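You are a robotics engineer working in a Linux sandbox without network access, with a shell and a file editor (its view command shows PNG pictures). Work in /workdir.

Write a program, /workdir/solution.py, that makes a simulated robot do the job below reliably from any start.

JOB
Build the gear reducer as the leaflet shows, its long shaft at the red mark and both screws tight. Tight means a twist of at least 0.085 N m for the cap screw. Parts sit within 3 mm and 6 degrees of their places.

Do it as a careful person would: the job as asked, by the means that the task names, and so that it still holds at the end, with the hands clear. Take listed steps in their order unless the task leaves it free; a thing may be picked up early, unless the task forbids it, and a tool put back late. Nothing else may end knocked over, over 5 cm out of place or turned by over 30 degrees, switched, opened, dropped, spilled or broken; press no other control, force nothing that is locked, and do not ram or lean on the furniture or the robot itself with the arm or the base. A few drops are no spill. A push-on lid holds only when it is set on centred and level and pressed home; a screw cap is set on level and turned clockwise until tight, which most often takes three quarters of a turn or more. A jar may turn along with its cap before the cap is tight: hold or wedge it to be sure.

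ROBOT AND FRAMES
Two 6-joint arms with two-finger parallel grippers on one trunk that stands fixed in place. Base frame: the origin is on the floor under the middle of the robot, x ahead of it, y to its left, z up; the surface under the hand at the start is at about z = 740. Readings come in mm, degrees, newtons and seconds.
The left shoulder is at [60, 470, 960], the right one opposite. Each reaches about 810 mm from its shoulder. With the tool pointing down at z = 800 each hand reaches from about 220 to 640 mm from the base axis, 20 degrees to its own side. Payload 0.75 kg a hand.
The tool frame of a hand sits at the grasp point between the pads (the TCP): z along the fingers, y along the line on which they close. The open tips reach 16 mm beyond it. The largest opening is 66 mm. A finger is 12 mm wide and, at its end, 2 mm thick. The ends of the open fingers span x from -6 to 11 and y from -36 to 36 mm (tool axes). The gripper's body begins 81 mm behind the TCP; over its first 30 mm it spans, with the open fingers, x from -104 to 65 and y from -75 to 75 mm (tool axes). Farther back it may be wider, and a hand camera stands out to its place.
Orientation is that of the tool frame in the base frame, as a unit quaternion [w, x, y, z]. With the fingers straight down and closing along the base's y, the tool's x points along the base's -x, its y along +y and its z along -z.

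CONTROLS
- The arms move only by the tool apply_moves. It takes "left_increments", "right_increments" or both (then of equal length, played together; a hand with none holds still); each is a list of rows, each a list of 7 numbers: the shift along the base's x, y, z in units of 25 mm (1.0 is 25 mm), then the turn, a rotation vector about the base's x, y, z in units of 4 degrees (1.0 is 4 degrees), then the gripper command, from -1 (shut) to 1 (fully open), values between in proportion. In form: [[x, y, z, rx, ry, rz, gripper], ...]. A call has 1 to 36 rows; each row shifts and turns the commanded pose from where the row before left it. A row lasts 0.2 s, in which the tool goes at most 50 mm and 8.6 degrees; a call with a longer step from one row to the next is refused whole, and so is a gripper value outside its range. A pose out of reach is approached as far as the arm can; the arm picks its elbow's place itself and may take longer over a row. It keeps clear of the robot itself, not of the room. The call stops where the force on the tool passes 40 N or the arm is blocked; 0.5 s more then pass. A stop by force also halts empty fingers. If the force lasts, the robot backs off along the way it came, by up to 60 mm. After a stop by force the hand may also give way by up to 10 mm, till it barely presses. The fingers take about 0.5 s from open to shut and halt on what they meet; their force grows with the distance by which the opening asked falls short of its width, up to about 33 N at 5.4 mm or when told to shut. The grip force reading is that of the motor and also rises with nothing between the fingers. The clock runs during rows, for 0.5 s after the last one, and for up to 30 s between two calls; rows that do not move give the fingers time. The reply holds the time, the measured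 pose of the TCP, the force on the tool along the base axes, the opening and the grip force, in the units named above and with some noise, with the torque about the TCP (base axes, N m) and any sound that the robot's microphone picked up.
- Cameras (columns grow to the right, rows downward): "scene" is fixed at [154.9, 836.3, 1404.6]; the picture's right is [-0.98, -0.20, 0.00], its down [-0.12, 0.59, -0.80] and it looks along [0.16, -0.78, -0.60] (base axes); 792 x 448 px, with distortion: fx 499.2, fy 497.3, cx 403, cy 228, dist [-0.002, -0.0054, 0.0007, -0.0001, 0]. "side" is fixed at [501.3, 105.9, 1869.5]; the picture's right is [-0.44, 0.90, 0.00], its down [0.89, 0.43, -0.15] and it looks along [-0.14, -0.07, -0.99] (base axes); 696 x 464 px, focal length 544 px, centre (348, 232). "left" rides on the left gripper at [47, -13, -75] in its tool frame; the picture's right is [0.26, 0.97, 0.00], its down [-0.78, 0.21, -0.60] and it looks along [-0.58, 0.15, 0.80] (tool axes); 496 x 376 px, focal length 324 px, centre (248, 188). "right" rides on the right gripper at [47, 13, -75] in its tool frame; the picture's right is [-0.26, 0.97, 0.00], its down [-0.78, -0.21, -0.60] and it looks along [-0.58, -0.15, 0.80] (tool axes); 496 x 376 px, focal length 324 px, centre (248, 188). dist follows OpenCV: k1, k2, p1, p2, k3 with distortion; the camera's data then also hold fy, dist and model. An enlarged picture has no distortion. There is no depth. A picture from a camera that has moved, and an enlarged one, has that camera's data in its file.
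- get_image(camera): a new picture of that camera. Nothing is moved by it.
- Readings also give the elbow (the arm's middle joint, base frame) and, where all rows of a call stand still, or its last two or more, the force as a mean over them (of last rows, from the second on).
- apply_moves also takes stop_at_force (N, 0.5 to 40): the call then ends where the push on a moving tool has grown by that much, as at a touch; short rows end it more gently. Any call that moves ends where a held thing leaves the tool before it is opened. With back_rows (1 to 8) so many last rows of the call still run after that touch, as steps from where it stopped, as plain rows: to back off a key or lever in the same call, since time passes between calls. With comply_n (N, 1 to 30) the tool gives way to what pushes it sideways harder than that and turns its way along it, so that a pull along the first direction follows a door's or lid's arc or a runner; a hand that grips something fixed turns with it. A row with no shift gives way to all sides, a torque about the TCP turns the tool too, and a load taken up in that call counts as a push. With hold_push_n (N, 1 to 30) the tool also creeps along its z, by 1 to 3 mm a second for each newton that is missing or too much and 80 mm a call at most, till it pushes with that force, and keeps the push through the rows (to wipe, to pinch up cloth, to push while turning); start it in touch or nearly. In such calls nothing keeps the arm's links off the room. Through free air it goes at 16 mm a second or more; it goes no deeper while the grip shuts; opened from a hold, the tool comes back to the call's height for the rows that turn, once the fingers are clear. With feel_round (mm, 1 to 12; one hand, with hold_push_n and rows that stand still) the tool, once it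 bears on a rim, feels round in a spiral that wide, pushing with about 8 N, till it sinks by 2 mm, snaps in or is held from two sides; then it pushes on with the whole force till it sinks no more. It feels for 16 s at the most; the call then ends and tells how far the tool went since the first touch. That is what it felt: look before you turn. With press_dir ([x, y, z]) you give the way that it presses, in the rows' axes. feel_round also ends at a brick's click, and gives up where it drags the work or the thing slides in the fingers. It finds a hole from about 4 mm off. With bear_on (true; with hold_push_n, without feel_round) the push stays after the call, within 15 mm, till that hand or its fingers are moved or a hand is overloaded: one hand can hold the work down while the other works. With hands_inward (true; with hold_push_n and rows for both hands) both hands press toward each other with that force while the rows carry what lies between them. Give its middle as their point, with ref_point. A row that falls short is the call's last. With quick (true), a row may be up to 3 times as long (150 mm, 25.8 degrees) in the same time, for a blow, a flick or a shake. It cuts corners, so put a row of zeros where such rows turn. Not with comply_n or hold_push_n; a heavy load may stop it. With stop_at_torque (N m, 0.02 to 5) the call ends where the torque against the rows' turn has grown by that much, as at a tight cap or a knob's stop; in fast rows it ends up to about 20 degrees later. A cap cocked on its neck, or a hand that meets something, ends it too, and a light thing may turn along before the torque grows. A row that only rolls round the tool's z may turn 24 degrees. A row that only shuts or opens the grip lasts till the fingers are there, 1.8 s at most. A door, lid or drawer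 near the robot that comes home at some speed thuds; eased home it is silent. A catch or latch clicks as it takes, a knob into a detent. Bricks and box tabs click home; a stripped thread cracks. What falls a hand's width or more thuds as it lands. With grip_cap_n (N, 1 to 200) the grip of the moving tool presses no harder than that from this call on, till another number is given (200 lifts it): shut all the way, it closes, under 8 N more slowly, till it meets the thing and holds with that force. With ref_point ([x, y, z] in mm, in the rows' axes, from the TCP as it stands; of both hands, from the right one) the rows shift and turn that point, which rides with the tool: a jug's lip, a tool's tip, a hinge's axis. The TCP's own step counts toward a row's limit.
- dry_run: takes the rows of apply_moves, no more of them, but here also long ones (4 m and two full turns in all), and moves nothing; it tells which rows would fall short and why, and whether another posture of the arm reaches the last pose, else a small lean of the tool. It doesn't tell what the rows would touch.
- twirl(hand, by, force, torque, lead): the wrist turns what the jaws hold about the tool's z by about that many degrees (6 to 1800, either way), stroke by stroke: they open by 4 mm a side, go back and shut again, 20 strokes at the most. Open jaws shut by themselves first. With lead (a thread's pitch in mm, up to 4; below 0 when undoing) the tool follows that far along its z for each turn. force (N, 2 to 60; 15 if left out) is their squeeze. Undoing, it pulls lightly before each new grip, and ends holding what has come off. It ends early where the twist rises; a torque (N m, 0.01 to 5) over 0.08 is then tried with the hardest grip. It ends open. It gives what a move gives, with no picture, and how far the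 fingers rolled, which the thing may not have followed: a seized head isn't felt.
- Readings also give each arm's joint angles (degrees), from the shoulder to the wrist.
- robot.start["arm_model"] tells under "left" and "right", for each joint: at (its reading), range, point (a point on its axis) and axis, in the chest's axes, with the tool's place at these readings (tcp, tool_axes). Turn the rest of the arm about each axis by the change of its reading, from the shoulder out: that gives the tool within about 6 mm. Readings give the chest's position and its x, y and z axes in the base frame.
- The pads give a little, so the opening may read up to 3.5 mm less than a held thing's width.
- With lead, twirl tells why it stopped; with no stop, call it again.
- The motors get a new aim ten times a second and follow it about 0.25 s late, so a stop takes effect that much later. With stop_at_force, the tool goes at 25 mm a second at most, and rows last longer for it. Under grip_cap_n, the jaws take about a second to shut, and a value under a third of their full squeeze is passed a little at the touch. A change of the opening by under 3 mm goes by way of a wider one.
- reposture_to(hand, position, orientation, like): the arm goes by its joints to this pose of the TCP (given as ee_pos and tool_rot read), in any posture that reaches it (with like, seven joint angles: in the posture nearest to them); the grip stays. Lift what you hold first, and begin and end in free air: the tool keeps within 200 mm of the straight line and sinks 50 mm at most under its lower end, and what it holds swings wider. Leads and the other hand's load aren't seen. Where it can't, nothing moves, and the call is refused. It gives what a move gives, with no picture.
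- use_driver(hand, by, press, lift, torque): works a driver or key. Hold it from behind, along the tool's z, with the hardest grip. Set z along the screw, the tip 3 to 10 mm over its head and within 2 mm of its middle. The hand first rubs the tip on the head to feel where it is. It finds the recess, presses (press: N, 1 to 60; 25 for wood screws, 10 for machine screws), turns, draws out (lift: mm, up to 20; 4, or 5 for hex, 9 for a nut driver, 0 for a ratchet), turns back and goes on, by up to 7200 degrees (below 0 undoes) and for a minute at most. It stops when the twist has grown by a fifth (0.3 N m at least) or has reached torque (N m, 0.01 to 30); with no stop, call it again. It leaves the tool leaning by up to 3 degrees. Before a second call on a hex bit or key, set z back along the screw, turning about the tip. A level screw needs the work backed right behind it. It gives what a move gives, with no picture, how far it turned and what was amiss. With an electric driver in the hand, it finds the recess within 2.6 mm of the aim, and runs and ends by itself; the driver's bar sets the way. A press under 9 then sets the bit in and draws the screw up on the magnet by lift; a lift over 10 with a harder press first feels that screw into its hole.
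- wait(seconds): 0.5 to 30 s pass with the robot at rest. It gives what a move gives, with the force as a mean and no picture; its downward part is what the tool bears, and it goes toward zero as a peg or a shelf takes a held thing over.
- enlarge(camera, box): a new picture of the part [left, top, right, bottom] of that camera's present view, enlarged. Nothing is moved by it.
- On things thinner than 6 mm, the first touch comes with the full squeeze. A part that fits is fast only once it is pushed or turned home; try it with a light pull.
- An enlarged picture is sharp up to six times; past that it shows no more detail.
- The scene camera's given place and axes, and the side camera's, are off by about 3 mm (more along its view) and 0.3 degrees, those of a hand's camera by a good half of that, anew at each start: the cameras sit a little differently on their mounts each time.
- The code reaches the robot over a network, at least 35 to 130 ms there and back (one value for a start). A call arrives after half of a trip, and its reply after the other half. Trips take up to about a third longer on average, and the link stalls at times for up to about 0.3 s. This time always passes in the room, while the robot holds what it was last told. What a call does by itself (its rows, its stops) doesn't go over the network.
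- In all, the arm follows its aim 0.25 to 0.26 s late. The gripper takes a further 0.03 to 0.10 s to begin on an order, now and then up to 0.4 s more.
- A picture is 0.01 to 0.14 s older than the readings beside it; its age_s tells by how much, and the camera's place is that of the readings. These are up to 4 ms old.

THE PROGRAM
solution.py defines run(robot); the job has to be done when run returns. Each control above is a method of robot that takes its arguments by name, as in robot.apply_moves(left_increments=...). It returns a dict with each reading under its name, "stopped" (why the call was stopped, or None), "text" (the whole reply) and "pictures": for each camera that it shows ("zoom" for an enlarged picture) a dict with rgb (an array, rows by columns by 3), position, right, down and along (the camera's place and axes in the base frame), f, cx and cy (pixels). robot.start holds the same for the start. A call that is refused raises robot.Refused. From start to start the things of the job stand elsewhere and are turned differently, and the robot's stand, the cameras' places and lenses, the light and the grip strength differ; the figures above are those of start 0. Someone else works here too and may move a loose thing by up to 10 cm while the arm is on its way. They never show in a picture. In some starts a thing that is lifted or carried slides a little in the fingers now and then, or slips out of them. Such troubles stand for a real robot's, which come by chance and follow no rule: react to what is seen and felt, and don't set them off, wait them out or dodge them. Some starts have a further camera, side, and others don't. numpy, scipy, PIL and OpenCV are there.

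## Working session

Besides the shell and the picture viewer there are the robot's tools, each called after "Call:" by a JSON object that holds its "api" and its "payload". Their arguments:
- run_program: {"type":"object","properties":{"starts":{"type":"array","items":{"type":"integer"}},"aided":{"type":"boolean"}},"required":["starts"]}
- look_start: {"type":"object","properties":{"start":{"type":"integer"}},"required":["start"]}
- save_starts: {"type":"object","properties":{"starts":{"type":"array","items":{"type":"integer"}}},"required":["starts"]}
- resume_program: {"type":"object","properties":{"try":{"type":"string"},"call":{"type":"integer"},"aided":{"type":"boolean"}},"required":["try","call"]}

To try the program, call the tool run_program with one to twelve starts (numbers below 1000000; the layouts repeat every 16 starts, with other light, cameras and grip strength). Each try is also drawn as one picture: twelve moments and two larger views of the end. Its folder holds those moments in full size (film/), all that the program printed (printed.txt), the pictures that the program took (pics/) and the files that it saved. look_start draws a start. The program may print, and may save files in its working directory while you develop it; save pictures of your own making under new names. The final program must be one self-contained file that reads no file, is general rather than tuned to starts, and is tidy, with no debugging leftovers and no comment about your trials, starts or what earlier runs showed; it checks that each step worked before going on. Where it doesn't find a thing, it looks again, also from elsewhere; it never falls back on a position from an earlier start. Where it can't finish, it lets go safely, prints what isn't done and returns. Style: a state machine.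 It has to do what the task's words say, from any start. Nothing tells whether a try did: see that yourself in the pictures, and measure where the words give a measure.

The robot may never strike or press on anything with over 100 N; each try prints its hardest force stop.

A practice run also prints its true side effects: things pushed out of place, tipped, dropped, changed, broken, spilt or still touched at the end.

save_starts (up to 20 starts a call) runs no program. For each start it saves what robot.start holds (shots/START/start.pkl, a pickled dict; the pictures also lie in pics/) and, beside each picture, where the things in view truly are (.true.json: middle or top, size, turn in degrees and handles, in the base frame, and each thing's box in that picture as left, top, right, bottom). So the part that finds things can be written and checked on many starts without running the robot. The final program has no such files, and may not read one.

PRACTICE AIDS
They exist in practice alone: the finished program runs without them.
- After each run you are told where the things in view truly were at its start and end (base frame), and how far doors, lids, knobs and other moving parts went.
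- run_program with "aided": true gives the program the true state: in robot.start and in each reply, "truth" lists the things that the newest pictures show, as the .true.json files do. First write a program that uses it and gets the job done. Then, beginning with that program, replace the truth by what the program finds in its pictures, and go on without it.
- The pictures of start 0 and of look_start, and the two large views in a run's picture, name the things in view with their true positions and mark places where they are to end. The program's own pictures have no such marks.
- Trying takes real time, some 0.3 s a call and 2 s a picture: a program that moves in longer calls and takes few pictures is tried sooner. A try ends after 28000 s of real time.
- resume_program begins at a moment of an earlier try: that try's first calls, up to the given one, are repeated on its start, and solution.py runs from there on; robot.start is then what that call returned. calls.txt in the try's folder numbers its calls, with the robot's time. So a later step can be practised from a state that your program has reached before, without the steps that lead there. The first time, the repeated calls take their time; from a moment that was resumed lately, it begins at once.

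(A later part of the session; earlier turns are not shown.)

Call:
{"api": "run_program", "payload": {"starts": [0,16,32,48], "aided": true}}

```text
start 0: the program ran to its end; ended at 1263 s after 632 calls; force stops 0; side effects: gt knob on the floor; picture: runs/017_start0/film.png
truly, at the start (base frame, mm): reducer base middle [397.0, 48.0, 786.0], turned -92.0 degrees; flanged housing middle [269.0, 377.0, 751.0], turned 168.0 degrees; ball bearing middle [337.0, 408.0, 746.0], turned -133.0 degrees; long shaft middle [476.0, 334.0, 795.0], turned -95.0 degrees; flanged housing middle [241.0, 300.0, 750.0], turned 171.0 degrees; ball bearing middle [492.0, 135.0, 746.0], turned -131.0 degrees; short shaft middle [470.0, 275.0, 786.0], turned -95.0 degrees; flanged housing middle [331.0, 263.0, 751.0], turned 75.0 degrees; ball bearing middle [486.0, 191.0, 746.0], turned 55.0 degrees; stepped shaft middle [481.0, 394.0, 786.0], turned -95.0 degrees; small gear middle [280.0, -126.0, 751.0], turned -110.0 degrees; large gear middle [266.0, -237.0, 751.0], turned 5.0 degrees; small gear middle [424.0, -252.0, 751.0], turned -36.0 degrees; large gear middle [327.0, -361.0, 751.0], turned 73.0 degrees; bridge bar middle [280.0, 49.0, 757.0], turned -97.0 degrees; hand wheel middle [535.0, -365.0, 751.0], turned 106.0 degrees
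truly, at the end (base frame, mm): reducer base middle [398.0, 48.0, 786.0], turned -92.0 degrees; flanged housing middle [396.0, -12.0, 765.0], turned -2.0 degrees; ball bearing middle [398.0, 48.0, 774.0], turned -179.0 degrees; long shaft middle [406.0, 108.0, 814.0], turned -85.0 degrees; flanged housing middle [398.0, 48.0, 764.0], turned 178.0 degrees; ball bearing middle [396.0, -12.0, 774.0], turned -148.0 degrees; short shaft middle [401.0, 48.0, 805.0], turned 165.0 degrees; flanged housing middle [400.0, 108.0, 765.0], turned -2.0 degrees; ball bearing middle [401.0, 108.0, 775.0], turned 39.0 degrees; stepped shaft middle [397.0, -12.0, 804.0], turned -130.0 degrees; small gear middle [404.0, 108.0, 795.0], turned -86.0 degrees; large gear middle [400.0, 48.0, 795.0], turned -11.0 degrees; small gear middle [402.0, 48.0, 817.0], turned -17.0 degrees; large gear middle [398.0, -12.0, 816.0], turned 106.0 degrees; bridge bar middle [404.0, 48.0, 837.0], turned -95.0 degrees; hand wheel middle [2569.0, 5921.0, 21.0], turned 67.0 degrees
[ 0.11  0.01  0.12  0.42  0.47 23.82] -> [ 0.93 -0.53  0.01  2.32  3.57 23.41] [ 2.3  2.8 15.3] 
     slide [-2. -2.] [ 1.16 -0.65  0.05  1.79  2.85 23.29] [ 3.   3.7 13.4]
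     slide [-3.79 -4.  ] [ 0.64 -0.32  0.18 -3.64 -2.8  19.85] [3.3 3.5 0. ]
     slide [-1.79 -2.  ] [-0.2   0.07  0.03 -3.62 -3.56 14.53] [-0.5 -0.6  2.1]
  in 12 [-0.43  0.19  0.03 -2.49 -2.21 10.54] [-3.5 -3.8 -0.4]
  in 8 [-0.56  0.38  0.04 -2.22 -1.33  6.65] [-4.  -3.8  2.1]
  in 4 [ 0.05  0.11  0.3  -1.7   0.27  4.36] [0.4 0.4 7.9]
head level 109.36 [o58]
   seen 0.87 40 [-1.13  1.62] level 109.76 [o59]
twirl 1121.3 [ -0.08 -10.18 -15.47] 65.9 the twist at the wrist rose to the torque asked for ingers rolled: 150.0 | strokes: 4 | stopped: the twist at the wrist rose to the torque asked for
   seen 0.83 38 [-1.63  2.03] level 109.84 [o60]
twirl 1144.2 [ 2.31 -5.57 -9.76] 65.5 the twist at the wrist rose to the torque asked for ingers rolled: 0.0 | strokes: 2 | stopped: the twist at the wrist rose to the torque asked for
   seen 0.85 39 [-0.38  1.86] level 109.99 [o61]
twirl 1166.7 [ 0.94 -2.65 -8.7 ] 66.0 the twist at the wrist rose to the torque asked for ingers rolled: 0.0 | strokes: 2 | stopped: the twist at the wrist rose to the torque asked for
   seen 0.83 38 [-0.11  1.96] level 110.2 [o62]
twirl 1189.0 [ 1.2  -1.11 -8.51] 66.2 the twist at the wrist rose to the torque asked for ingers rolled: 0.0 | strokes: 2 | stopped: the twist at the wrist rose to the torque asked for
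   seen 0.89 41 [-0.12  2.05] level 110.38 [o63]
twirl 1211.2 [-0.04  0.64 -7.7 ] 65.8 the twist at the wrist rose to the torque asked for ingers rolled: 0.0 | strokes: 2 | stopped: the twist at the wrist rose to the torque asked for
   seen 0.87 40 [-0.21  1.78] level 109.8 [o64]
check 0.97 31 [ 0.07  0.24 84.79 -2.16  1.7   1.28] 0.77 30 [o65] []
===== hand wheel right 2.99 25.0 310.0 150.0 610 1218.4
inspect hand wheel 0.83 60 [-0.73 -0.06 -0.   -0.64 -4.04 -0.35] [o66]
grasp [ 0.17 -0.17  0.5 ] [ 0.07  0.08 -0.19  0.17 -0.17  0.5 ] open 40.9 [-0.16 -0.09  0.19 -0.45 -0.66  0.08]
lifted 40.9 [ 0.3  0.5 -2.7] None
sight held 0.89 57 [-2.83 -0.95  0.    1.14 -2.02  0.32] base 0.35 18 [ 0.08 -0.23 -0.51 -1.04  0.49 -0.  ] [o67]
target 0.0 0 [ 0. -0.  0.] [o68]
  wheel 17.0 try 0 [-0.23  0.02 -0.02 -0.97 -0.3  20.79] -> [ 0.02  0.03 -0.14 -0.17 -0.33  9.08] [2.2 2.8 2. ] 
  home [-0.89 -0.84 -0.25  2.36 -2.52  8.77] [4.8 7.4 4.2]
check 0.04 2 [   0.55   -0.33 -154.74   -0.85    0.21   -4.3 ] 0.23 6 [o69] []

start 16: the program crashed; ended at 759 s after 427 calls; force stops 1, the hardest at 41 N; side effects: gt wheel0 is still touched; picture: runs/017_start16/film.png
truly, at the start (base frame, mm): reducer base middle [397.0, 48.0, 786.0], turned -92.0 degrees; flanged housing middle [269.0, 377.0, 751.0], turned 168.0 degrees; ball bearing middle [337.0, 408.0, 746.0], turned -133.0 degrees; long shaft middle [476.0, 334.0, 795.0], turned -95.0 degrees; flanged housing middle [241.0, 300.0, 750.0], turned 171.0 degrees; ball bearing middle [492.0, 135.0, 746.0], turned -131.0 degrees; short shaft middle [470.0, 275.0, 786.0], turned -95.0 degrees; flanged housing middle [331.0, 263.0, 751.0], turned 75.0 degrees; ball bearing middle [486.0, 191.0, 746.0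], turned 55.0 degrees; stepped shaft middle [481.0, 394.0, 786.0], turned -95.0 degrees; small gear middle [280.0, -126.0, 751.0], turned -110.0 degrees; large gear middle [266.0, -237.0, 751.0], turned 5.0 degrees; small gear middle [424.0, -252.0, 751.0], turned -36.0 degrees; large gear middle [327.0, -361.0, 751.0], turned 73.0 degrees; bridge bar middle [280.0, 49.0, 757.0], turned -97.0 degrees; hand wheel middle [535.0, -365.0, 751.0], turned 106.0 degrees
truly, at the end (base frame, mm): reducer base middle [397.0, 48.0, 786.0], turned -92.0 degrees; flanged housing middle [392.0, -13.0, 767.0], turned -3.0 degrees; ball bearing middle [397.0, 49.0, 775.0], turned -172.0 degrees; long shaft middle [399.0, 108.0, 813.0], turned -122.0 degrees; flanged housing middle [397.0, 48.0, 764.0], turned 178.0 degrees; ball bearing middle [393.0, -13.0, 776.0], turned -146.0 degrees; short shaft middle [400.0, 54.0, 806.0], turned -123.0 degrees; flanged housing middle [399.0, 108.0, 765.0], turned -2.0 degrees; ball bearing middle [399.0, 108.0, 774.0], turned 43.0 degrees; stepped shaft middle [396.0, -13.0, 806.0], turned -143.0 degrees; small gear middle [399.0, 108.0, 794.0], turned -119.0 degrees; large gear middle [402.0, 58.0, 840.0], turned 89.0 degrees; small gear middle [424.0, -252.0, 751.0], turned -36.0 degrees; large gear middle [327.0, -361.0, 751.0], turned 73.0 degrees; bridge bar middle [280.0, 49.0, 757.0], turned -97.0 degrees; hand wheel middle [535.0, -365.0, 751.0], turned 106.0 degrees
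08  -0.1  -13.86   0.8    0.79   5.24] [ 0.8 -1.6  1.5]
  home [  0.07  -0.18 -14.04   0.82   0.74   0.19] [-0.4  0.5  5.1]
check 0.54 37 [ -0.1    0.5  -39.16  -1.17  -0.56   1.46] 0.58 179 [o33] [([399.0, 108.0, 794.0], -119.0, 0)]
===== large gear right 2.06 15.0 330.0 150.0 404 717.2
inspect large gear 0.86 98 [ 0.19  0.1   0.36  1.62 -2.46  0.28] [o34]
grasp [ 0.1  -0.67  0.6 ] [ 0.24 -0.26 -0.31  0.1  -0.67  0.6 ] open 26.6 [-0.16  0.16  0.27 -0.02  0.48  0.24]
lifted 26.6 [-0.3  0.1 -4.7] None
sight held 0.97 86 [ 0.15  0.12 -0.3  -0.18 -0.12 -0.04] base 0.0 0 [0. 0. 0. 0. 0. 0.] [o35]
  xy 62.0 try 0 [-0.07  0.16  0.35 -1.17  0.3  62.21] -> [-0.01  0.14 -0.21 -0.34 -0.65 56.7 ] [-1.5 -0.4 -0.5] 
  hex 48.0 try 0 [ 0.07 -0.05  0.15  0.16  0.21 50.07] -> [-0.59 -0.31  0.15  0.85 -1.26 45.24] [-2.7 -4.2  3. ] 
Traceback (most recent call last):
  File "solution.py", line 1204, in run
    try: do2(b,step,('roll','lift')[n%2])
         ~~~^^^^^^^^^^^^^^^^^^^^^^^^^^^^^
  File "solution.py", line 1194, in do2
    hold(b,leg.arm,t,leg.take,leg.pitch);put(b,leg.arm,step,leg.put,leg.pitch,mode)
                                         ~~~^^^^^^^^^^^^^^^^^^^^^^^^^^^^^^^^^^^^^^^
  File "solution.py", line 1127, in put
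    arm.settle(G(level+2,a+da,e),.7 if kind in('xy','wheel') else 1.5);w0=where()
    ~~~~~~~~~~^^^^^^^^^^^^^^^^^^^^^^^^^^^^^^^^^^^^^^^^^^^^^^^^^^^^^^^^
  File "solution.py", line 331, in settle
    raise Setback("the %s hand was stopped on its way" % self.side)
<run_path>.Setback: the right hand was stopped on its way
Traceback (most recent call last):
  File "solution.py", line 1204, in run
    try: do2(b,step,('roll','lift')[n%2])
         ~~~^^^^^^^^^^^^^^^^^^^^^^^^^^^^^
  File "solution.py", line 1194, in do2
    hold(b,leg.arm,t,leg.take,leg.pitch);put(b,leg.arm,step,leg.put,leg.pitch,mode)
                                         ~~~^^^^^^^^^^^^^^^^^^^^^^^^^^^^^^^^^^^^^^^
  File "solution.py", line 1127, in put
    arm.settle(G(level+2,a+da,e),.7 if kind in('xy','wheel') else 1.5);w0=where()
    ~~~~~~~~~~^^^^^^^^^^^^^^^^^^^^^^^^^^^^^^^^^^^^^^^^^^^^^^^^^^^^^^^^
  File "solution.py", line 331, in settle
    raise Setback("the %s hand was stopped on its way" % self.side)
<run_path>.Setback: the right hand was stopped on its way

start 32: the program ran to its end; ended at 1515 s after 730 calls; force stops 0; side effects: none; picture: runs/017_start32/film.png
truly, at the start (base frame, mm): reducer base middle [397.0, 48.0, 786.0], turned -92.0 degrees; flanged housing middle [269.0, 377.0, 751.0], turned 168.0 degrees; ball bearing middle [337.0, 408.0, 746.0], turned -133.0 degrees; long shaft middle [476.0, 334.0, 795.0], turned -95.0 degrees; flanged housing middle [241.0, 300.0, 750.0], turned 171.0 degrees; ball bearing middle [492.0, 135.0, 746.0], turned -131.0 degrees; short shaft middle [470.0, 275.0, 786.0], turned -95.0 degrees; flanged housing middle [331.0, 264.0, 751.0], turned 75.0 degrees; ball bearing middle [486.0, 191.0, 746.0], turned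 55.0 degrees; stepped shaft middle [481.0, 394.0, 786.0], turned -95.0 degrees; small gear middle [280.0, -126.0, 751.0], turned -110.0 degrees; large gear middle [266.0, -237.0, 751.0], turned 5.0 degrees; small gear middle [424.0, -251.0, 751.0], turned -36.0 degrees; large gear middle [327.0, -361.0, 751.0], turned 73.0 degrees; bridge bar middle [280.0, 50.0, 757.0], turned -97.0 degrees; hand wheel middle [535.0, -365.0, 751.0], turned 106.0 degrees
truly, at the end (base frame, mm): reducer base middle [397.0, 48.0, 786.0], turned -92.0 degrees; flanged housing middle [395.0, -13.0, 765.0], turned -2.0 degrees; ball bearing middle [396.0, 47.0, 774.0], turned -175.0 degrees; long shaft middle [400.0, 108.0, 813.0], turned -153.0 degrees; flanged housing middle [397.0, 48.0, 764.0], turned 178.0 degrees; ball bearing middle [395.0, -13.0, 774.0], turned -143.0 degrees; short shaft middle [396.0, 48.0, 804.0], turned -164.0 degrees; flanged housing middle [400.0, 108.0, 765.0], turned -2.0 degrees; ball bearing middle [400.0, 108.0, 774.0], turned 35.0 degrees; stepped shaft middle [395.0, -13.0, 804.0], turned -128.0 degrees; small gear middle [400.0, 109.0, 794.0], turned -93.0 degrees; large gear middle [396.0, 48.0, 794.0], turned 19.0 degrees; small gear middle [396.0, 48.0, 816.0], turned -108.0 degrees; large gear middle [396.0, -13.0, 816.0], turned 112.0 degrees; bridge bar middle [306.0, 63.0, 753.0], turned -83.0 degrees; hand wheel middle [335.0, 119.0, 768.0], turned 21.0 degrees
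-1.76 -0.65 -2.8  -0.38] [o87]
target 0.0 0 [0. 0. 0.] [o88]
  wheel 17.0 try 0 [-0.13  0.13  0.12 -0.22 -0.73 19.39] -> [-0.28 -0.37  0.09  0.43 -1.08 15.68] [5.1 8.8 1. ] 
     slide [-0.43  1.08] [-0.39 -0.39  0.08  0.32 -1.2  15.69] [5.2 8.7 2. ]
     slide [-0.75  2.28] [-0.39 -0.39  0.09 -0.82  0.34 15.9 ] [5.6 9.4 1.8]
     slide [0.07 1.94] [-0.73 -0.23 -0.14 -1.12 -0.86 15.71] [-4.8 -6.5  0.9]
blocked [o89] [([400.0, 108.0, 813.0], -152.0, 0), ([397.0, 47.0, 804.0], -165.0, 0), ([395.0, -13.0, 804.0], -128.0, 0)]
rolled [ -2.08   0.45 -33.33  -0.29  -0.33  16.07]  [o90] [([400.0, 108.0, 813.0], -153.0, 1), ([397.0, 47.0, 804.0], -165.0, 0), ([395.0, -13.0, 804.0], -128.0, 0)]
  wheel 17.0 try 1 [ 0.39  0.57 -8.88 -1.71  1.22 17.42] -> [-0.14  0.13 -8.92 -0.12 -0.74 16.01] [3.1 5.7 1.8] 
     slide [0.12 0.74] [-0.3  -0.14 -9.05  0.43 -0.92 16.01] [2.8 4.9 2.8]
     slide [-0.31  1.66] [-0.33 -0.14 -9.    0.51 -0.53 15.91] [5.  8.2 5. ]
     slide [-0.82  2.19] [-0.33 -0.14 -8.99  0.11  0.27 15.92] [4.8 8.  4.9]
  wheel 17.0 try 2 [  0.29   0.33 -18.07   0.05   0.47  17.37] -> [ -0.33  -0.42 -17.78   0.56  -0.15  15.68] [5.4 9.4 2.8] 
     slide [-0.56  0.15] [ -0.53  -0.61 -17.99   0.58  -1.44  15.68] [2.4 5.5 6.5]
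     slide [-1.14  1.58] [ -0.32  -0.34 -18.05  -1.44   1.28  15.7 ] [2.3 2.9 0.1]
     slide [0.3 0.3] [ -0.36  -0.22 -17.94   0.57   0.43  15.69] [-4.3 -8.6  2.2]
  wheel 17.0 try 3 [ -0.28  -0.04 -27.09   0.14  -1.18  15.77] -> [  0.12  -0.44 -26.96   0.98   0.93  15.85] [ 0.1 -0.1 -1.7] 
     slide [-0.98 -0.93] [ -0.04  -0.1  -26.93   0.35  -0.29  14.56] [-2.9 -6.3 -0.3]
     slide [-1.33 -0.64] [ -0.24  -0.33 -27.35  -1.01  -0.62  17.79] [-0.3 -1.9 -2. ]
     slide [-0.33 -0.02] [ -0.09  -0.58 -26.95   0.57  -0.07  17.66] [0.  0.8 1.7]
  wheel 17.0 try 4 [ -0.11  -0.13 -35.4   -2.46   4.51  19.5 ] -> [ -0.34  -0.03 -35.92  -3.28   3.07  15.44] [-2.4 -3.9  3.7] 
     slide [ 2. -2.] [ -0.42  -0.29 -36.    -2.38   2.55  15.53] [-1.6 -2.4  5.7]
     slide [ 4. -4.] [ -0.42  -0.29 -35.99  -2.34   2.64  15.53] [ 0.2 -1.6  4.7]
     slide [ 6. -6.] [ -0.42  -0.29 -36.    -2.25   2.61  15.53] [-1.  -1.1  5.8]
  wheel 17.0 try 5 [ -0.16  -0.11 -45.14  -8.91   9.89  18.05] -> [  0.04   0.28 -45.21  -8.97  10.32  11.07] [-1.3 -1.9  0.9] 
  near [ -0.15  -0.19 -45.    -7.19   8.29   8.63] [ 0.2 -1.   1.4]
  home [ -0.88  -0.95 -45.24  -5.67   4.71   7.05] [0.2 1.9 8.2]
check 0.05 3 [ -0.07  -1.22 159.2   -1.03  -1.38  -2.21] 0.18 4 [o91] []

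start 48: the program crashed; ended at 456 s after 255 calls; force stops 0; side effects: none; picture: runs/017_start48/film.png
truly, at the start (base frame, mm): reducer base middle [397.0, 48.0, 786.0], turned -92.0 degrees; flanged housing middle [269.0, 377.0, 751.0], turned 168.0 degrees; ball bearing middle [337.0, 408.0, 746.0], turned -133.0 degrees; long shaft middle [476.0, 334.0, 795.0], turned -95.0 degrees; flanged housing middle [241.0, 300.0, 750.0], turned 171.0 degrees; ball bearing middle [492.0, 135.0, 746.0], turned -131.0 degrees; short shaft middle [470.0, 275.0, 786.0], turned -95.0 degrees; flanged housing middle [331.0, 263.0, 751.0], turned 75.0 degrees; ball bearing middle [486.0, 191.0, 746.0], turned 55.0 degrees; stepped shaft middle [481.0, 394.0, 786.0], turned -95.0 degrees; small gear middle [280.0, -126.0, 751.0], turned -110.0 degrees; large gear middle [266.0, -237.0, 751.0], turned 5.0 degrees; small gear middle [424.0, -252.0, 751.0], turned -36.0 degrees; large gear middle [327.0, -361.0, 751.0], turned 73.0 degrees; bridge bar middle [280.0, 49.0, 757.0], turned -97.0 degrees; hand wheel middle [535.0, -365.0, 751.0], turned 106.0 degrees
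truly, at the end (base frame, mm): reducer base middle [397.0, 48.0, 786.0], turned -92.0 degrees; flanged housing middle [394.0, -12.0, 765.0], turned -3.0 degrees; ball bearing middle [342.0, 421.0, 753.0], turned 168.0 degrees; long shaft middle [476.0, 334.0, 795.0], turned -95.0 degrees; flanged housing middle [397.0, 47.0, 764.0], turned 178.0 degrees; ball bearing middle [492.0, 135.0, 746.0], turned -131.0 degrees; short shaft middle [470.0, 275.0, 786.0], turned -95.0 degrees; flanged housing middle [400.0, 107.0, 765.0], turned -2.0 degrees; ball bearing middle [400.0, 107.0, 774.0], turned 38.0 degrees; stepped shaft middle [481.0, 394.0, 786.0], turned -95.0 degrees; small gear middle [280.0, -126.0, 751.0], turned -110.0 degrees; large gear middle [266.0, -237.0, 751.0], turned 5.0 degrees; small gear middle [424.0, -252.0, 751.0], turned -36.0 degrees; large gear middle [327.0, -361.0, 751.0], turned 73.0 degrees; bridge bar middle [280.0, 49.0, 757.0], turned -97.0 degrees; hand wheel middle [535.0, -365.0, 751.0], turned 106.0 degrees
.4 -2.7] None
sight held 0.63 64 [-0.96  0.23  0.   -0.09  0.09  0.97] base 0.56 70 [-0.2  -0.15  0.97 -0.46 -0.    1.48] [o12]
  xy 8.75 try 0 [ 0.04  0.02  0.02  0.05  0.36 10.16] -> [-0.    0.13 -0.05 -0.06  1.1   4.84] [-2.2  3.1  3.6] 
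  home [-0.11 -0.17 -0.    0.79 -0.93  4.8 ] [-7.7  8.  13.7]
check 0.66 71 [  0.02   0.27 129.34   0.1   -0.13   0.05] 0.61 107 [o13] [([400.0, 107.0, 774.0], 38.0, 0)]
===== bearing left 0.6 0.0 120.0 40.0 247 439.1
inspect bearing 0.84 91 [ 0.05  0.01 -0.    0.88 -2.05  0.74] [o14]
grasp [-1.08  0.05  0.05] [-0.01 -0.14  0.13 -1.08  0.05  0.05] open 24.8 [-0.01 -0.11  0.   -0.42 -0.03 -0.02]
lifted 24.8 [-0.5  0.8 -3.2] None
travel left [405.11  39.79 815.96] (0.0, -889.8) stopped in row 9 (left hand): the held thing left the tool; the commanded pose is now the measured one
Traceback (most recent call last):
  File "solution.py", line 1204, in run
    try: do2(b,step,('roll','lift')[n%2])
         ~~~^^^^^^^^^^^^^^^^^^^^^^^^^^^^^
  File "solution.py", line 1194, in do2
    hold(b,leg.arm,t,leg.take,leg.pitch);put(b,leg.arm,step,leg.put,leg.pitch,mode)
                                         ~~~^^^^^^^^^^^^^^^^^^^^^^^^^^^^^^^^^^^^^^^
  File "solution.py", line 1103, in put
    b.travel(arm,shift(*back,step.entry+20)@goal()@inv(arm.in_hand));sight(b,arm,step)
    ~~~~~~~~^^^^^^^^^^^^^^^^^^^^^^^^^^^^^^^^^^^^^^^^^^^^^^^^^^^^^^^^
  File "solution.py", line 883, in travel
    raise Setback("the %s hand was stopped on its way" % arm.side)
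<run_path>.Setback: the left hand was stopped on its way
Traceback (most recent call last):
  File "solution.py", line 1204, in run
    try: do2(b,step,('roll','lift')[n%2])
         ~~~^^^^^^^^^^^^^^^^^^^^^^^^^^^^^
  File "solution.py", line 1194, in do2
    hold(b,leg.arm,t,leg.take,leg.pitch);put(b,leg.arm,step,leg.put,leg.pitch,mode)
                                         ~~~^^^^^^^^^^^^^^^^^^^^^^^^^^^^^^^^^^^^^^^
  File "solution.py", line 1103, in put
    b.travel(arm,shift(*back,step.entry+20)@goal()@inv(arm.in_hand));sight(b,arm,step)
    ~~~~~~~~^^^^^^^^^^^^^^^^^^^^^^^^^^^^^^^^^^^^^^^^^^^^^^^^^^^^^^^^
  File "solution.py", line 883, in travel
    raise Setback("the %s hand was stopped on its way" % arm.side)
<run_path>.Setback: the left hand was stopped on its way
```

```bash
cd /workdir; grep -vE "^(inspect|grasp|lifted|seat)" runs/017_start0/printed.txt | cut -c1-170 | sed -E 's/ +/ /g' | head -130
```

```text
/workdir/runs/017_start0
calibrated 12 [-1.39 -0.17 -0.21 1.86 -2.98 2.68 -0.09 0.19 0.13 -1.97 -0.17 1.25 0.05 0.12 -0.01 -1.18 -0.25 0.7 ] [-0.48 0.37 -0.77 -0.51 1.81 -0.08 0.09 0.
===== blue housing left 0.35 0.0 280.0 280.0 27 63.1
sight held 0.74 74 [-1.05 0.4 0.4 0.19 -0.69 0.49] base 1.0 49 [-0.26 -0.14 0.03 -0.28 -0.29 -0. ] [o2]
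 xy 4 try 0 [ 0.11 0.11 0.11 0.3 -0.17 7.39] -> [-0.47 -0.6 0.07 1.8 -1.69 4.15] [-0.7 0.6 8.3] 
 slide [-1.8 1.69] [-0.54 -0.69 -0.02 1.83 -1.63 4.18] [ 2.5 -3.8 10. ]
 slide [-3.63 3.32] [-0.8 -0.63 0.21 0.25 -0.5 1.97] [ 8.2 -8.4 -4.2]
 home [-0.08 -0.46 -0.1 0.81 -1. 0.5 ] [-4.2 4.7 5.1]
check 0.83 83 [-0.13 -0.25 -0.12 -0.18 -0.06 0.56] 1.0 56 [o3] [([399.0, 108.0, 765.0], -2.0, 0)]
===== green housing left 1.45 0.0 140.0 320.0 51 109.5
sight held 0.81 81 [-0.14 0.13 -0.55 -0.05 -0.33 0.95] base 0.87 66 [ 0.21 0.08 -0.08 -0.15 0.23 0.38] [o5]
 xy 4 try 0 [-0.16 -0.13 0.07 1.72 -1.42 5.44] -> [ 0.44 0.28 0.44 -2.94 1.47 5.04] [-5. 6. 6.7] 
 slide [ 2. -1.47] [ 0.59 0.7 0.42 -3. 1.5 4.92] [ 5.3 -5.4 0.6]
 slide [ 4. -2.98] [ 0.77 0.53 -0.07 0.12 -0.03 4.08] [ 5.8 -8.3 -1.9]
 xy 4 try 1 [ 0.05 -0.2 0.19 0.38 0.6 5.64] -> [ 0.2 0.59 0.31 -2.02 0.48 4.78] [-0.3 -0.8 5.9] 
 slide [ 2. -0.48] [ 0.37 0.77 -0.06 -2. 0.46 4.32] [ 5. -4.9 8.9]
 slide [ 4. -0.94] [0.41 0.52 0.04 0.03 0.04 3.77] [ 4.4 -5.1 -2.6]
 xy 4 try 2 [0.05 0.16 0.07 0.55 0.26 5.7 ] -> [ 0.52 0.13 0.32 -0.46 1.2 4.81] [-1.5 2.9 7.1] 
 slide [ 1.56 -1.2 ] [ 0.43 0.52 0.41 -0.19 1.05 4.98] [ 3.8 -4.6 -1.7]
 slide [ 2.85 -2.25] [ 0.38 0.77 0.03 0.14 -0.02 4.11] [ 7.5 -9.2 -3.2]
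 slide [ 3.81 -2.23] [ 0.78 0.88 0.02 0.1 -0.16 4.24] [ 7.1 -7.4 -1.1]
 xy 4 try 3 [-0.18 -0.13 -0.07 -0.73 -0.76 5.05] -> [ 0.22 0.35 -0.05 -1.42 -0.25 4.74] [-2.8 1.7 8.2] 
 slide [0.32 0.25] [ 0.18 0.24 -0.04 -1.91 0.4 4.82] [-4.8 4.9 5.6]
 slide [ 1.13 -0.15] [ 0.51 0.49 0.17 -2.31 0.86 4.47] [ 2.3 -2.3 11.3]
 slide [ 2.34 -1.01] [ 0.58 0.71 -0.06 -2.29 0.71 4.41] [ 3.3 -3.4 9.5]
 xy 4 try 4 [ 0.02 0.05 0.19 -0.03 1.21 5.59] -> [ 0.51 0.49 -0.19 -1.87 2.99 4.68] [-0.6 0.5 8.4] 
 slide [ 1.87 -1.89] [ 0.67 0.56 0.16 -0.53 1.33 4.59] [ 5.1 -5.3 -0.6]
 slide [ 2.4 -2.11] [ 0.6 0.7 0.14 0.07 -0.05 3.71] [ 3.8 -4.6 2.6]
 slide [ 2.33 -0.96] [ 0.2 0.23 0.16 -0.16 0.11 2.32] [-2.7 4.2 1.4]
 xy 4 try 5 [-0.03 -0.06 -0.08 0.69 -1.93 5.16] -> [ 0.18 0.24 -0.03 -2.23 1.29 4.42] [-5.4 7. 4. ] 
 slide [ 2. -2.] [ 0.73 0.42 0.04 -0.04 0.04 3.97] [ 5.2 -6.8 -1.1]
 slide [ 2.04 -3.14] [ 0.71 0.66 0.13 0.09 -0.21 2.3 ] [ 3.2 -4.4 0.2]
 slide [ 1.95 -4.03] [ 0.71 0.66 0.13 0.29 -0.2 2.7 ] [ 5.4 -8.2 -5.6]
 xy 4 try 6 [-0.21 -0.24 -0.16 0.67 0.89 6.13] -> [ 0.29 0.21 -0.54 -0.96 2.28 4.02] [ 2.4 -1.7 9.3] 
 slide [ 1.73 -1.5 ] [0.57 0.59 0.3 0.17 1.75 3.99] [ 4.5 -3.9 -1.8]
 slide [ 2.34 -2.47] [ 0.56 0.59 0.29 -0.08 -0.38 3.09] [ 1.6 -2.6 1.8]
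 slide [ 3.2 -1.31] [ 0.42 0.52 0.29 -0.05 -0.14 2.47] [-2.6 2.9 1.2]
 xy 4 try 7 [-0. 0.06 -0.07 -1.21 -0.69 6.78] -> [ 0.04 0.16 -0.08 -1.13 -1.05 4.7 ] [-4.2 3.7 7.1] 
 slide [0.36 0.27] [ 0.02 0.05 0.54 -1.28 -0.55 4.58] [-4.3 5.8 6.4]
 slide [0.86 0.04] [ 0.02 0.41 0.31 -1.52 -0.61 4.54] [ 1.4 -1.4 9.2]
 slide [ 1.61 -0.13] [ 0.02 0.41 0.31 -1.52 -0.61 4.54] [ 1.6 -1.3 11.3]
 xy 4 try 8 [-0.17 -0.13 0.09 -0.85 0.15 5.95] -> [ 0.02 0.05 0.06 -0.41 0.51 0.48] [-4. 3.7 2.7] 
 home [ 0.01 0.05 0.07 -1.13 0.97 0.58] [-6.3 6.2 2.9]
check 0.89 101 [ -0.56 -0.09 179.77 0.52 -0.56 0.44] 0.94 78 [o6] [([397.0, 47.0, 764.0], 177.0, 0), ([399.0, 108.0, 765.0], -2.0, 0)]
===== blue housing left 3.95 15.0 290.0 290.0 128 246.8
sight held 0.84 78 [ 0.09 -0.19 0.24 0.24 0.59 0.91] base 0.72 39 [-0.01 0. -0.18 0.59 -0.44 0.91] [o8]
 xy 4 try 0 [-0.1 -0.18 0.04 0.41 -0.04 5.46] -> [-0.36 -0.14 0.12 0.94 -1.61 4.38] [-3.4 4.7 2.7] 
 slide [-0.94 1.61] [-0.7 -0.14 0.66 0.66 -0.05 2.81] [ 2.3 -4.4 -4.2]
 slide [-1.61 1.67] [-0.62 -0.17 0.83 0.66 0.26 3.22] [ 2.4 -3.4 -0.1]
 slide [-2.26 1.41] [-0.62 -0.17 0.83 0.66 0.26 3.22] [ 4.8 -6. 1.3]
 xy 4 try 1 [ 0.03 0.01 0.03 -0.15 -0.09 7.02] -> [-0.37 -0.1 0.43 1.28 -0.3 3.07] [-1.4 2.2 3.9] 
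 slide [-1.28 0.3 ] [-0.2 -0.2 0.6 1.29 -0.06 3. ] [-0.4 1.8 6. ]
 slide [-2.57 0.36] [-0.45 -0.18 0.52 0.98 0.15 2.9 ] [ 4.8 -4.6 -3. ]
 slide [-3.55 0.21] [-0.45 -0.16 0.68 0.85 0.64 3.1 ] [ 5.5 -6. -0.6]
 xy 4 try 2 [-0.02 -0.09 0.04 1.99 0.4 6.53] -> [-0.29 -0.03 0.28 2.09 -0.7 4.75] [0.5 1.2 6.2] 
 slide [-0.99 0.7 ] [-0.33 -0.28 0.3 2.27 -0.85 4.51] [ 1.9 -2.6 10.4]
 slide [-2.17 1.56] [-0.62 -0.38 0.03 0.57 -0.14 4.53] [ 3.2 -3.4 -0.4]
 slide [-1.64 1.7 ] [-0.49 -0.33 0.12 -0.96 -0.49 4.33] [-4.2 4.9 5.2]
 xy 4 try 3 [ 0.03 0.01 0.03 -0.98 0.47 6.92] -> [-0.57 -0.28 0.03 0.73 -2.93 4.52] [-1.3 2.3 4.5] 
 slide [-1.83 2. ] [-0.5 -0.31 0.28 -0.44 -1.37 4.43] [ 4.4 -5.1 -1.3]
 slide [-2.49 3.37] [-0.5 -0.31 0.27 -1.28 -0.31 4.23] [ 4.2 -6.9 -1.3]
 slide [-2.3 3.68] [-0.34 -0.29 0.12 -1.72 0.64 4.51] [ 4.6 -5.3 -0.6]
 xy 4 try 4 [-0.28 -0.07 -0.03 0.9 -0.44 7.65] -> [-0.35 -0.15 0.11 0.97 0.82 4.46] [-0.8 1.4 6.3] 
 slide [-0.97 0.28] [-0.35 -0.15 0.12 1.08 0.72 4.46] [ 0.6 -0.1 8.8]
 slide [-2.05 0.66] [-0.41 -0.24 0.12 1.11 0.69 4.49] [ 3.1 -2.9 10.3]
 slide [-3.16 1.07] [-0.4 -0.37 0.28 0.21 1.21 4.33] [ 5. -5.5 -0.8]
 xy 4 try 5 [ 0.12 -0.07 -0.11 -0.09 -1.08 6.33] -> [-0.43 -0.24 0.13 0.48 -2.19 4.41] [-2.1 3. 5.4] 
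 slide [-0.48 1.09] [-0.52 -0.16 0.27 0.55 -2.21 4.2 ] [ 0.7 -2.5 8.7]
 slide [-1.03 2.2 ] [-0.84 -0.24 0.2 0.27 -1.93 4.23] [ 4.9 -6.5 3.7]
 slide [-1.3 3.03] [-0.7 -0.04 0.25 -0.32 -1.28 4.28] [ 0.3 -0.6 4. ]
 xy 4 try 6 [-0.4 -0.27 -0.02 2.28 -0.44 7.49] -> [-0.46 -0.36 -0.02 2.31 -0.69 4.51] [1.2 0.3 5.6] 
 slide [-1.53 1.47] [-0.38 -0.4 0.13 1.66 0.8 4.32] [ 4.8 -5. -0.5]
 slide [-2.41 1.45] [-0.41 -0.24 0.11 0.48 1.26 4.39] [-1.6 2.3 4.8]
 slide [-2.11 0.97] [-0.12 -0.03 0.02 0.64 0.6 4.22] [-4.2 6.4 4.3]
 xy 4 try 7 [-0.27 0.22 0.25 -0.63 -0.39 6. ] -> [-0.39 -0.29 -0.28 0.53 -2.57 4.4 ] [-3.4 4.8 2.9] 
 slide [-1.31 1.79] [-0.4 -0.39 0.13 -0.3 -1.75 4.24] [ 3.8 -5.2 -1.5]
 slide [-1.79 2.76] [-0.57 -0.29 -0.05 -1.48 -0.12 4.31] [ 4.7 -6.8 0.7]
 slide [-1.08 2.11] [-0.24 0.07 0.25 -1.52 0.44 4.23] [-5.4 6.9 4.9]
 xy 4 try 8 [-0.12 -0.05 -0.13 -0.64 0.03 6.53] -> [-0.22 0.04 0.01 -0.78 0.19 4.52] [-0.7 0.9 5.4] 
 slide [0.01 0.58] [-0.5 -0.2 -0.05 -0.19 -0.31 4.38] [ 1. -1. 11.]
 slide [-0.58 1.67] [-0.63 -0.39 -0.04 -0.13 -0.39 4.33] [ 2.1 -3.3 9.2]
 slide [-1.23 2.84] [-0.39 -0.29 -0.29 -0.79 0.7 4.38] [ 3.3 -5.3 2.9]
 xy 4 try 9 [-0.05 0.04 -0.12 1.19 -1.04 6.41] -> [-0.62 -0.4 -0.01 3.2 -3.03 4.44] [-2.3 1.4 5.7] 
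 slide [-2. 2.] [-0.86 -0.51 0.06 1.66 -1.3 4.38] [ 6.9 -7.8 -3.1]
 slide [-2.88 2.52] [-0.4 -0.29 -0.29 -1.26 -0.44 4.59] [-1.9 2. 5.5]
 slide [-0.88 2.19] [-0.23 -0.27 -0.38 -0.74 -0.86 4.68] [-6. 5.8 5. ]
FAILED [o9]
check 0.84 89 [-0.37 -0.28 -3.07 -1.94 -0.52 4.4 ] 0.77 33 [o10] [([392.0, -13.0, 769.0], -6.0, 0), ([397.0, 47.0, 764.0], 177.0, 0), ([399.0, 108.0, 765.0], -2.0, 0)]
===== bearing left 0.96 0.0 270.0 40.0 219 413.4
sight held 0.66 67 [-0.69 0.2 -0. 0.03 0.27 1.14] base 0.7 84 [-0.19 -0.1 0.22 -0.35 0.38 0.48] [o12]
 xy 8.75 try 0 [ 0.06 -0.09 -0.17 0.36 -0.84 12.07] -> [-0.67 0.07 0.43 0.42 -2.5 9.14] [ 0.7 -0.4 10.6] 
 slide [-0.42 2. ] [-0.93 0.07 0.2 0.07 -1.72 7.47] [ 3.4 -2.9 12.3]
 slide [-0.48 3.72] [-0.31 0.13 0.15 0.14 1.5 5.67] [ 1.9 -3. 6.2]
 home [-0.26 0.02 0.06 0.45 -0.73 5.48] [-9.8 11. 16.8]
check 0.64 69 [ 0.07 -0.84 129.92 -0.4 -0.71 0.97] 0.59 104 [o13] [([399.0, 107.0, 776.0], 36.0, 4)]
===== bearing left 0.58 0.0 120.0 40.0 242 452.4
sight held 0.64 64 [ 0.91 -0.3 0. 0.24 -0.21 -1.96] base 0.71 110 [-0.54 0.19 0.12 0.11 -0.22 0.78] [o15]
 xy 5.65 try 0 [-0.13 -0.15 -0.05 0.01 -0.51 7.58] -> [ 0.29 0.26 0.08 -1.21 1.38 5.88] [-0.9 2.2 9.8] 
 slide [ 1.21 -1.38] [ 0.44 0.3 0.07 -1.06 1.13 5.29] [0.4 1. 6.2]
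 slide [ 2.26 -2.51] [ 0.55 0.23 0.05 0.92 -0.18 2.98] [ 3.4 -5.3 -1.7]
 home [ 0.1 -0.03 0.08 0.13 0.63 1.61] [-6.3 6.9 6. ]
check 0.66 71 [ -0.09 -0.18 -80.21 -0.01 -0.33 0.34] 0.64 105 [o16] [([397.0, 47.0, 774.0], -173.0, 0), ([399.0, 107.0, 776.0], 36.0, 4)]
===== bearing left 2.6 10.0 90.0 40.0 263 491.7
sight held 0.66 67 [ 0.69 0.08 0. -0.14 0.97 1.03] base 0.41 49 [-0.18 0.06 0.54 0.41 -1.35 1.87] [o18]
 xy 8.75 try 0 [ 0.15 0.05 -0.21 -0.67 0.73 13.61] -> [ 0.53 0.01 0.6 -1.42 2.62 9.99] [-2.4 2.5 12. ] 
 slide [ 1.42 -2. ] [ 1.09 -0.06 0.19 0.42 1.29 8.28] [ 3.2 -5.2 2.2]
 slide [ 1. -3.29] [ 0.73 -0.14 0.45 0.37 0.44 8.21] [ 2.3 -1.8 10.4]
 slide [ 0.64 -3.73] [ 0.73 -0.14 0.45 0.28 0.5 8.11] [ 0.5 -0.6 13.2]
 xy 8.75 try 1 [ 0.11 0.1 0.14 -0.59 0.32 10.71] -> [ 0.52 -0.21 0.21 0.27 1.91 8.06] [-2.4 2.8 8.9] 
 slide [-0.27 -1.91] [ 0.88 -0.16 0.19 -0.07 0.57 8.33] [ 3.7 -6.2 0.6]
 slide [-0.19 -2.48] [ 0.57 -0.05 0.1 -0.09 -0.31 8.28] [-3.5 4.9 6. ]
 slide [-0.11 -2.16] [ 0.21 -0.1 0.11 -0.07 -0.23 8.2 ] [-4.1 6.2 6.2]
 xy 8.75 try 2 [ 0.01 0.04 0.15 1. 0.36 11.09] -> [ 0.32 -0.05 0.13 0.74 1.71 8.13] [0.7 0. 9.9] 
 slide [ 0.36 -1.71] [ 0.58 -0.07 0.21 0.86 1.24 8.28] [ 5. -6.6 1.2]
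 slide [ 0.6 -2.95] [0.63 0.08 0.21 1.02 0.51 8.31] [ 5.6 -7.2 0.9]
 slide [ 0.68 -3.46] [ 0.93 -0.02 0.19 0.83 0.3 8.26] [ 4.2 -4.8 3.1]
 xy 8.75 try 3 [ 0.06 -0.04 0.13 -1.18 -0.01 10.18] -> [ 0.06 -0.05 0.13 -1.18 0.14 8.08] [-1.7 3.7 6.7] 
 xy 8.75 try 4 [-0.09 -0.02 0.26 0.48 1.45 10.56] -> [ 0.67 -0.22 -0.05 0.01 2.28 8.38] [ 0.4 1.1 10.5] 
 slide [-0.01 -1.18] [ 0.78 0.07 -0.03 0.04 2.28 8.33] [ 1.4 -1.1 10.1]
 slide [-0.05 -2.35] [ 0.83 -0.3 0.2 0.07 2.19 8.31] [ 2.5 -5.5 8.6]
 slide [-0.12 -3.45] [ 0.83 -0.3 0.2 0.09 2.05 8.31] [ 4.5 -5.4 9.1]
 xy 8.75 try 5 [ 0.16 0.02 -0.13 0.14 -1.07 11.3 ] -> [-0.15 0.12 -0.12 -0.82 -0.72 6.15] [-5. 7.7 4.7] 
 home [ 0.46 0.17 -0.03 -1.11 0.88 5.98] [-2.3 5.2 15.6]
check 0.66 71 [ -0.01 -0.21 -50.89 -0.73 -0.64 0.92] 0.77 108 [o19] [([397.0, 47.0, 774.0], -173.0, 0), ([394.0, -12.0, 774.0], -148.0, 0), ([399.0, 107.0, 776.0], 3
===== long shaft left 0.0 0.0 80.0 50.0 315 584.1
sight held 0.79 45 [ 1.88 -0.11 -0. -0.21 0.56 2.3 ] base 0.64 194 [ 0.07 0.17 -0.41 0.23 1.46 0.95] [o21]
 xy 16.0 try 0 [-0.22 -0. 0.14 -0.31 -0.89 17.64] -> [ 0.22 0.08 -0.04 -0.41 0.52 12.1 ] [ 0.9 -1. 1.4] 
 near [-0.11 0.01 0.09 -1.01 -0.27 5.05] [ 0.3 -0.2 0.9]
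 home [ 0.13 -0.06 0.07 -0.7 0.84 2.07] [-1.1 1.6 8.7]
check 0.74 54 [ -2.29 0.42 -29.31 -1.52 -3.77 0.13] 0.59 141 [o22] [([399.0, 107.0, 813.0], -133.0, 0)]
```

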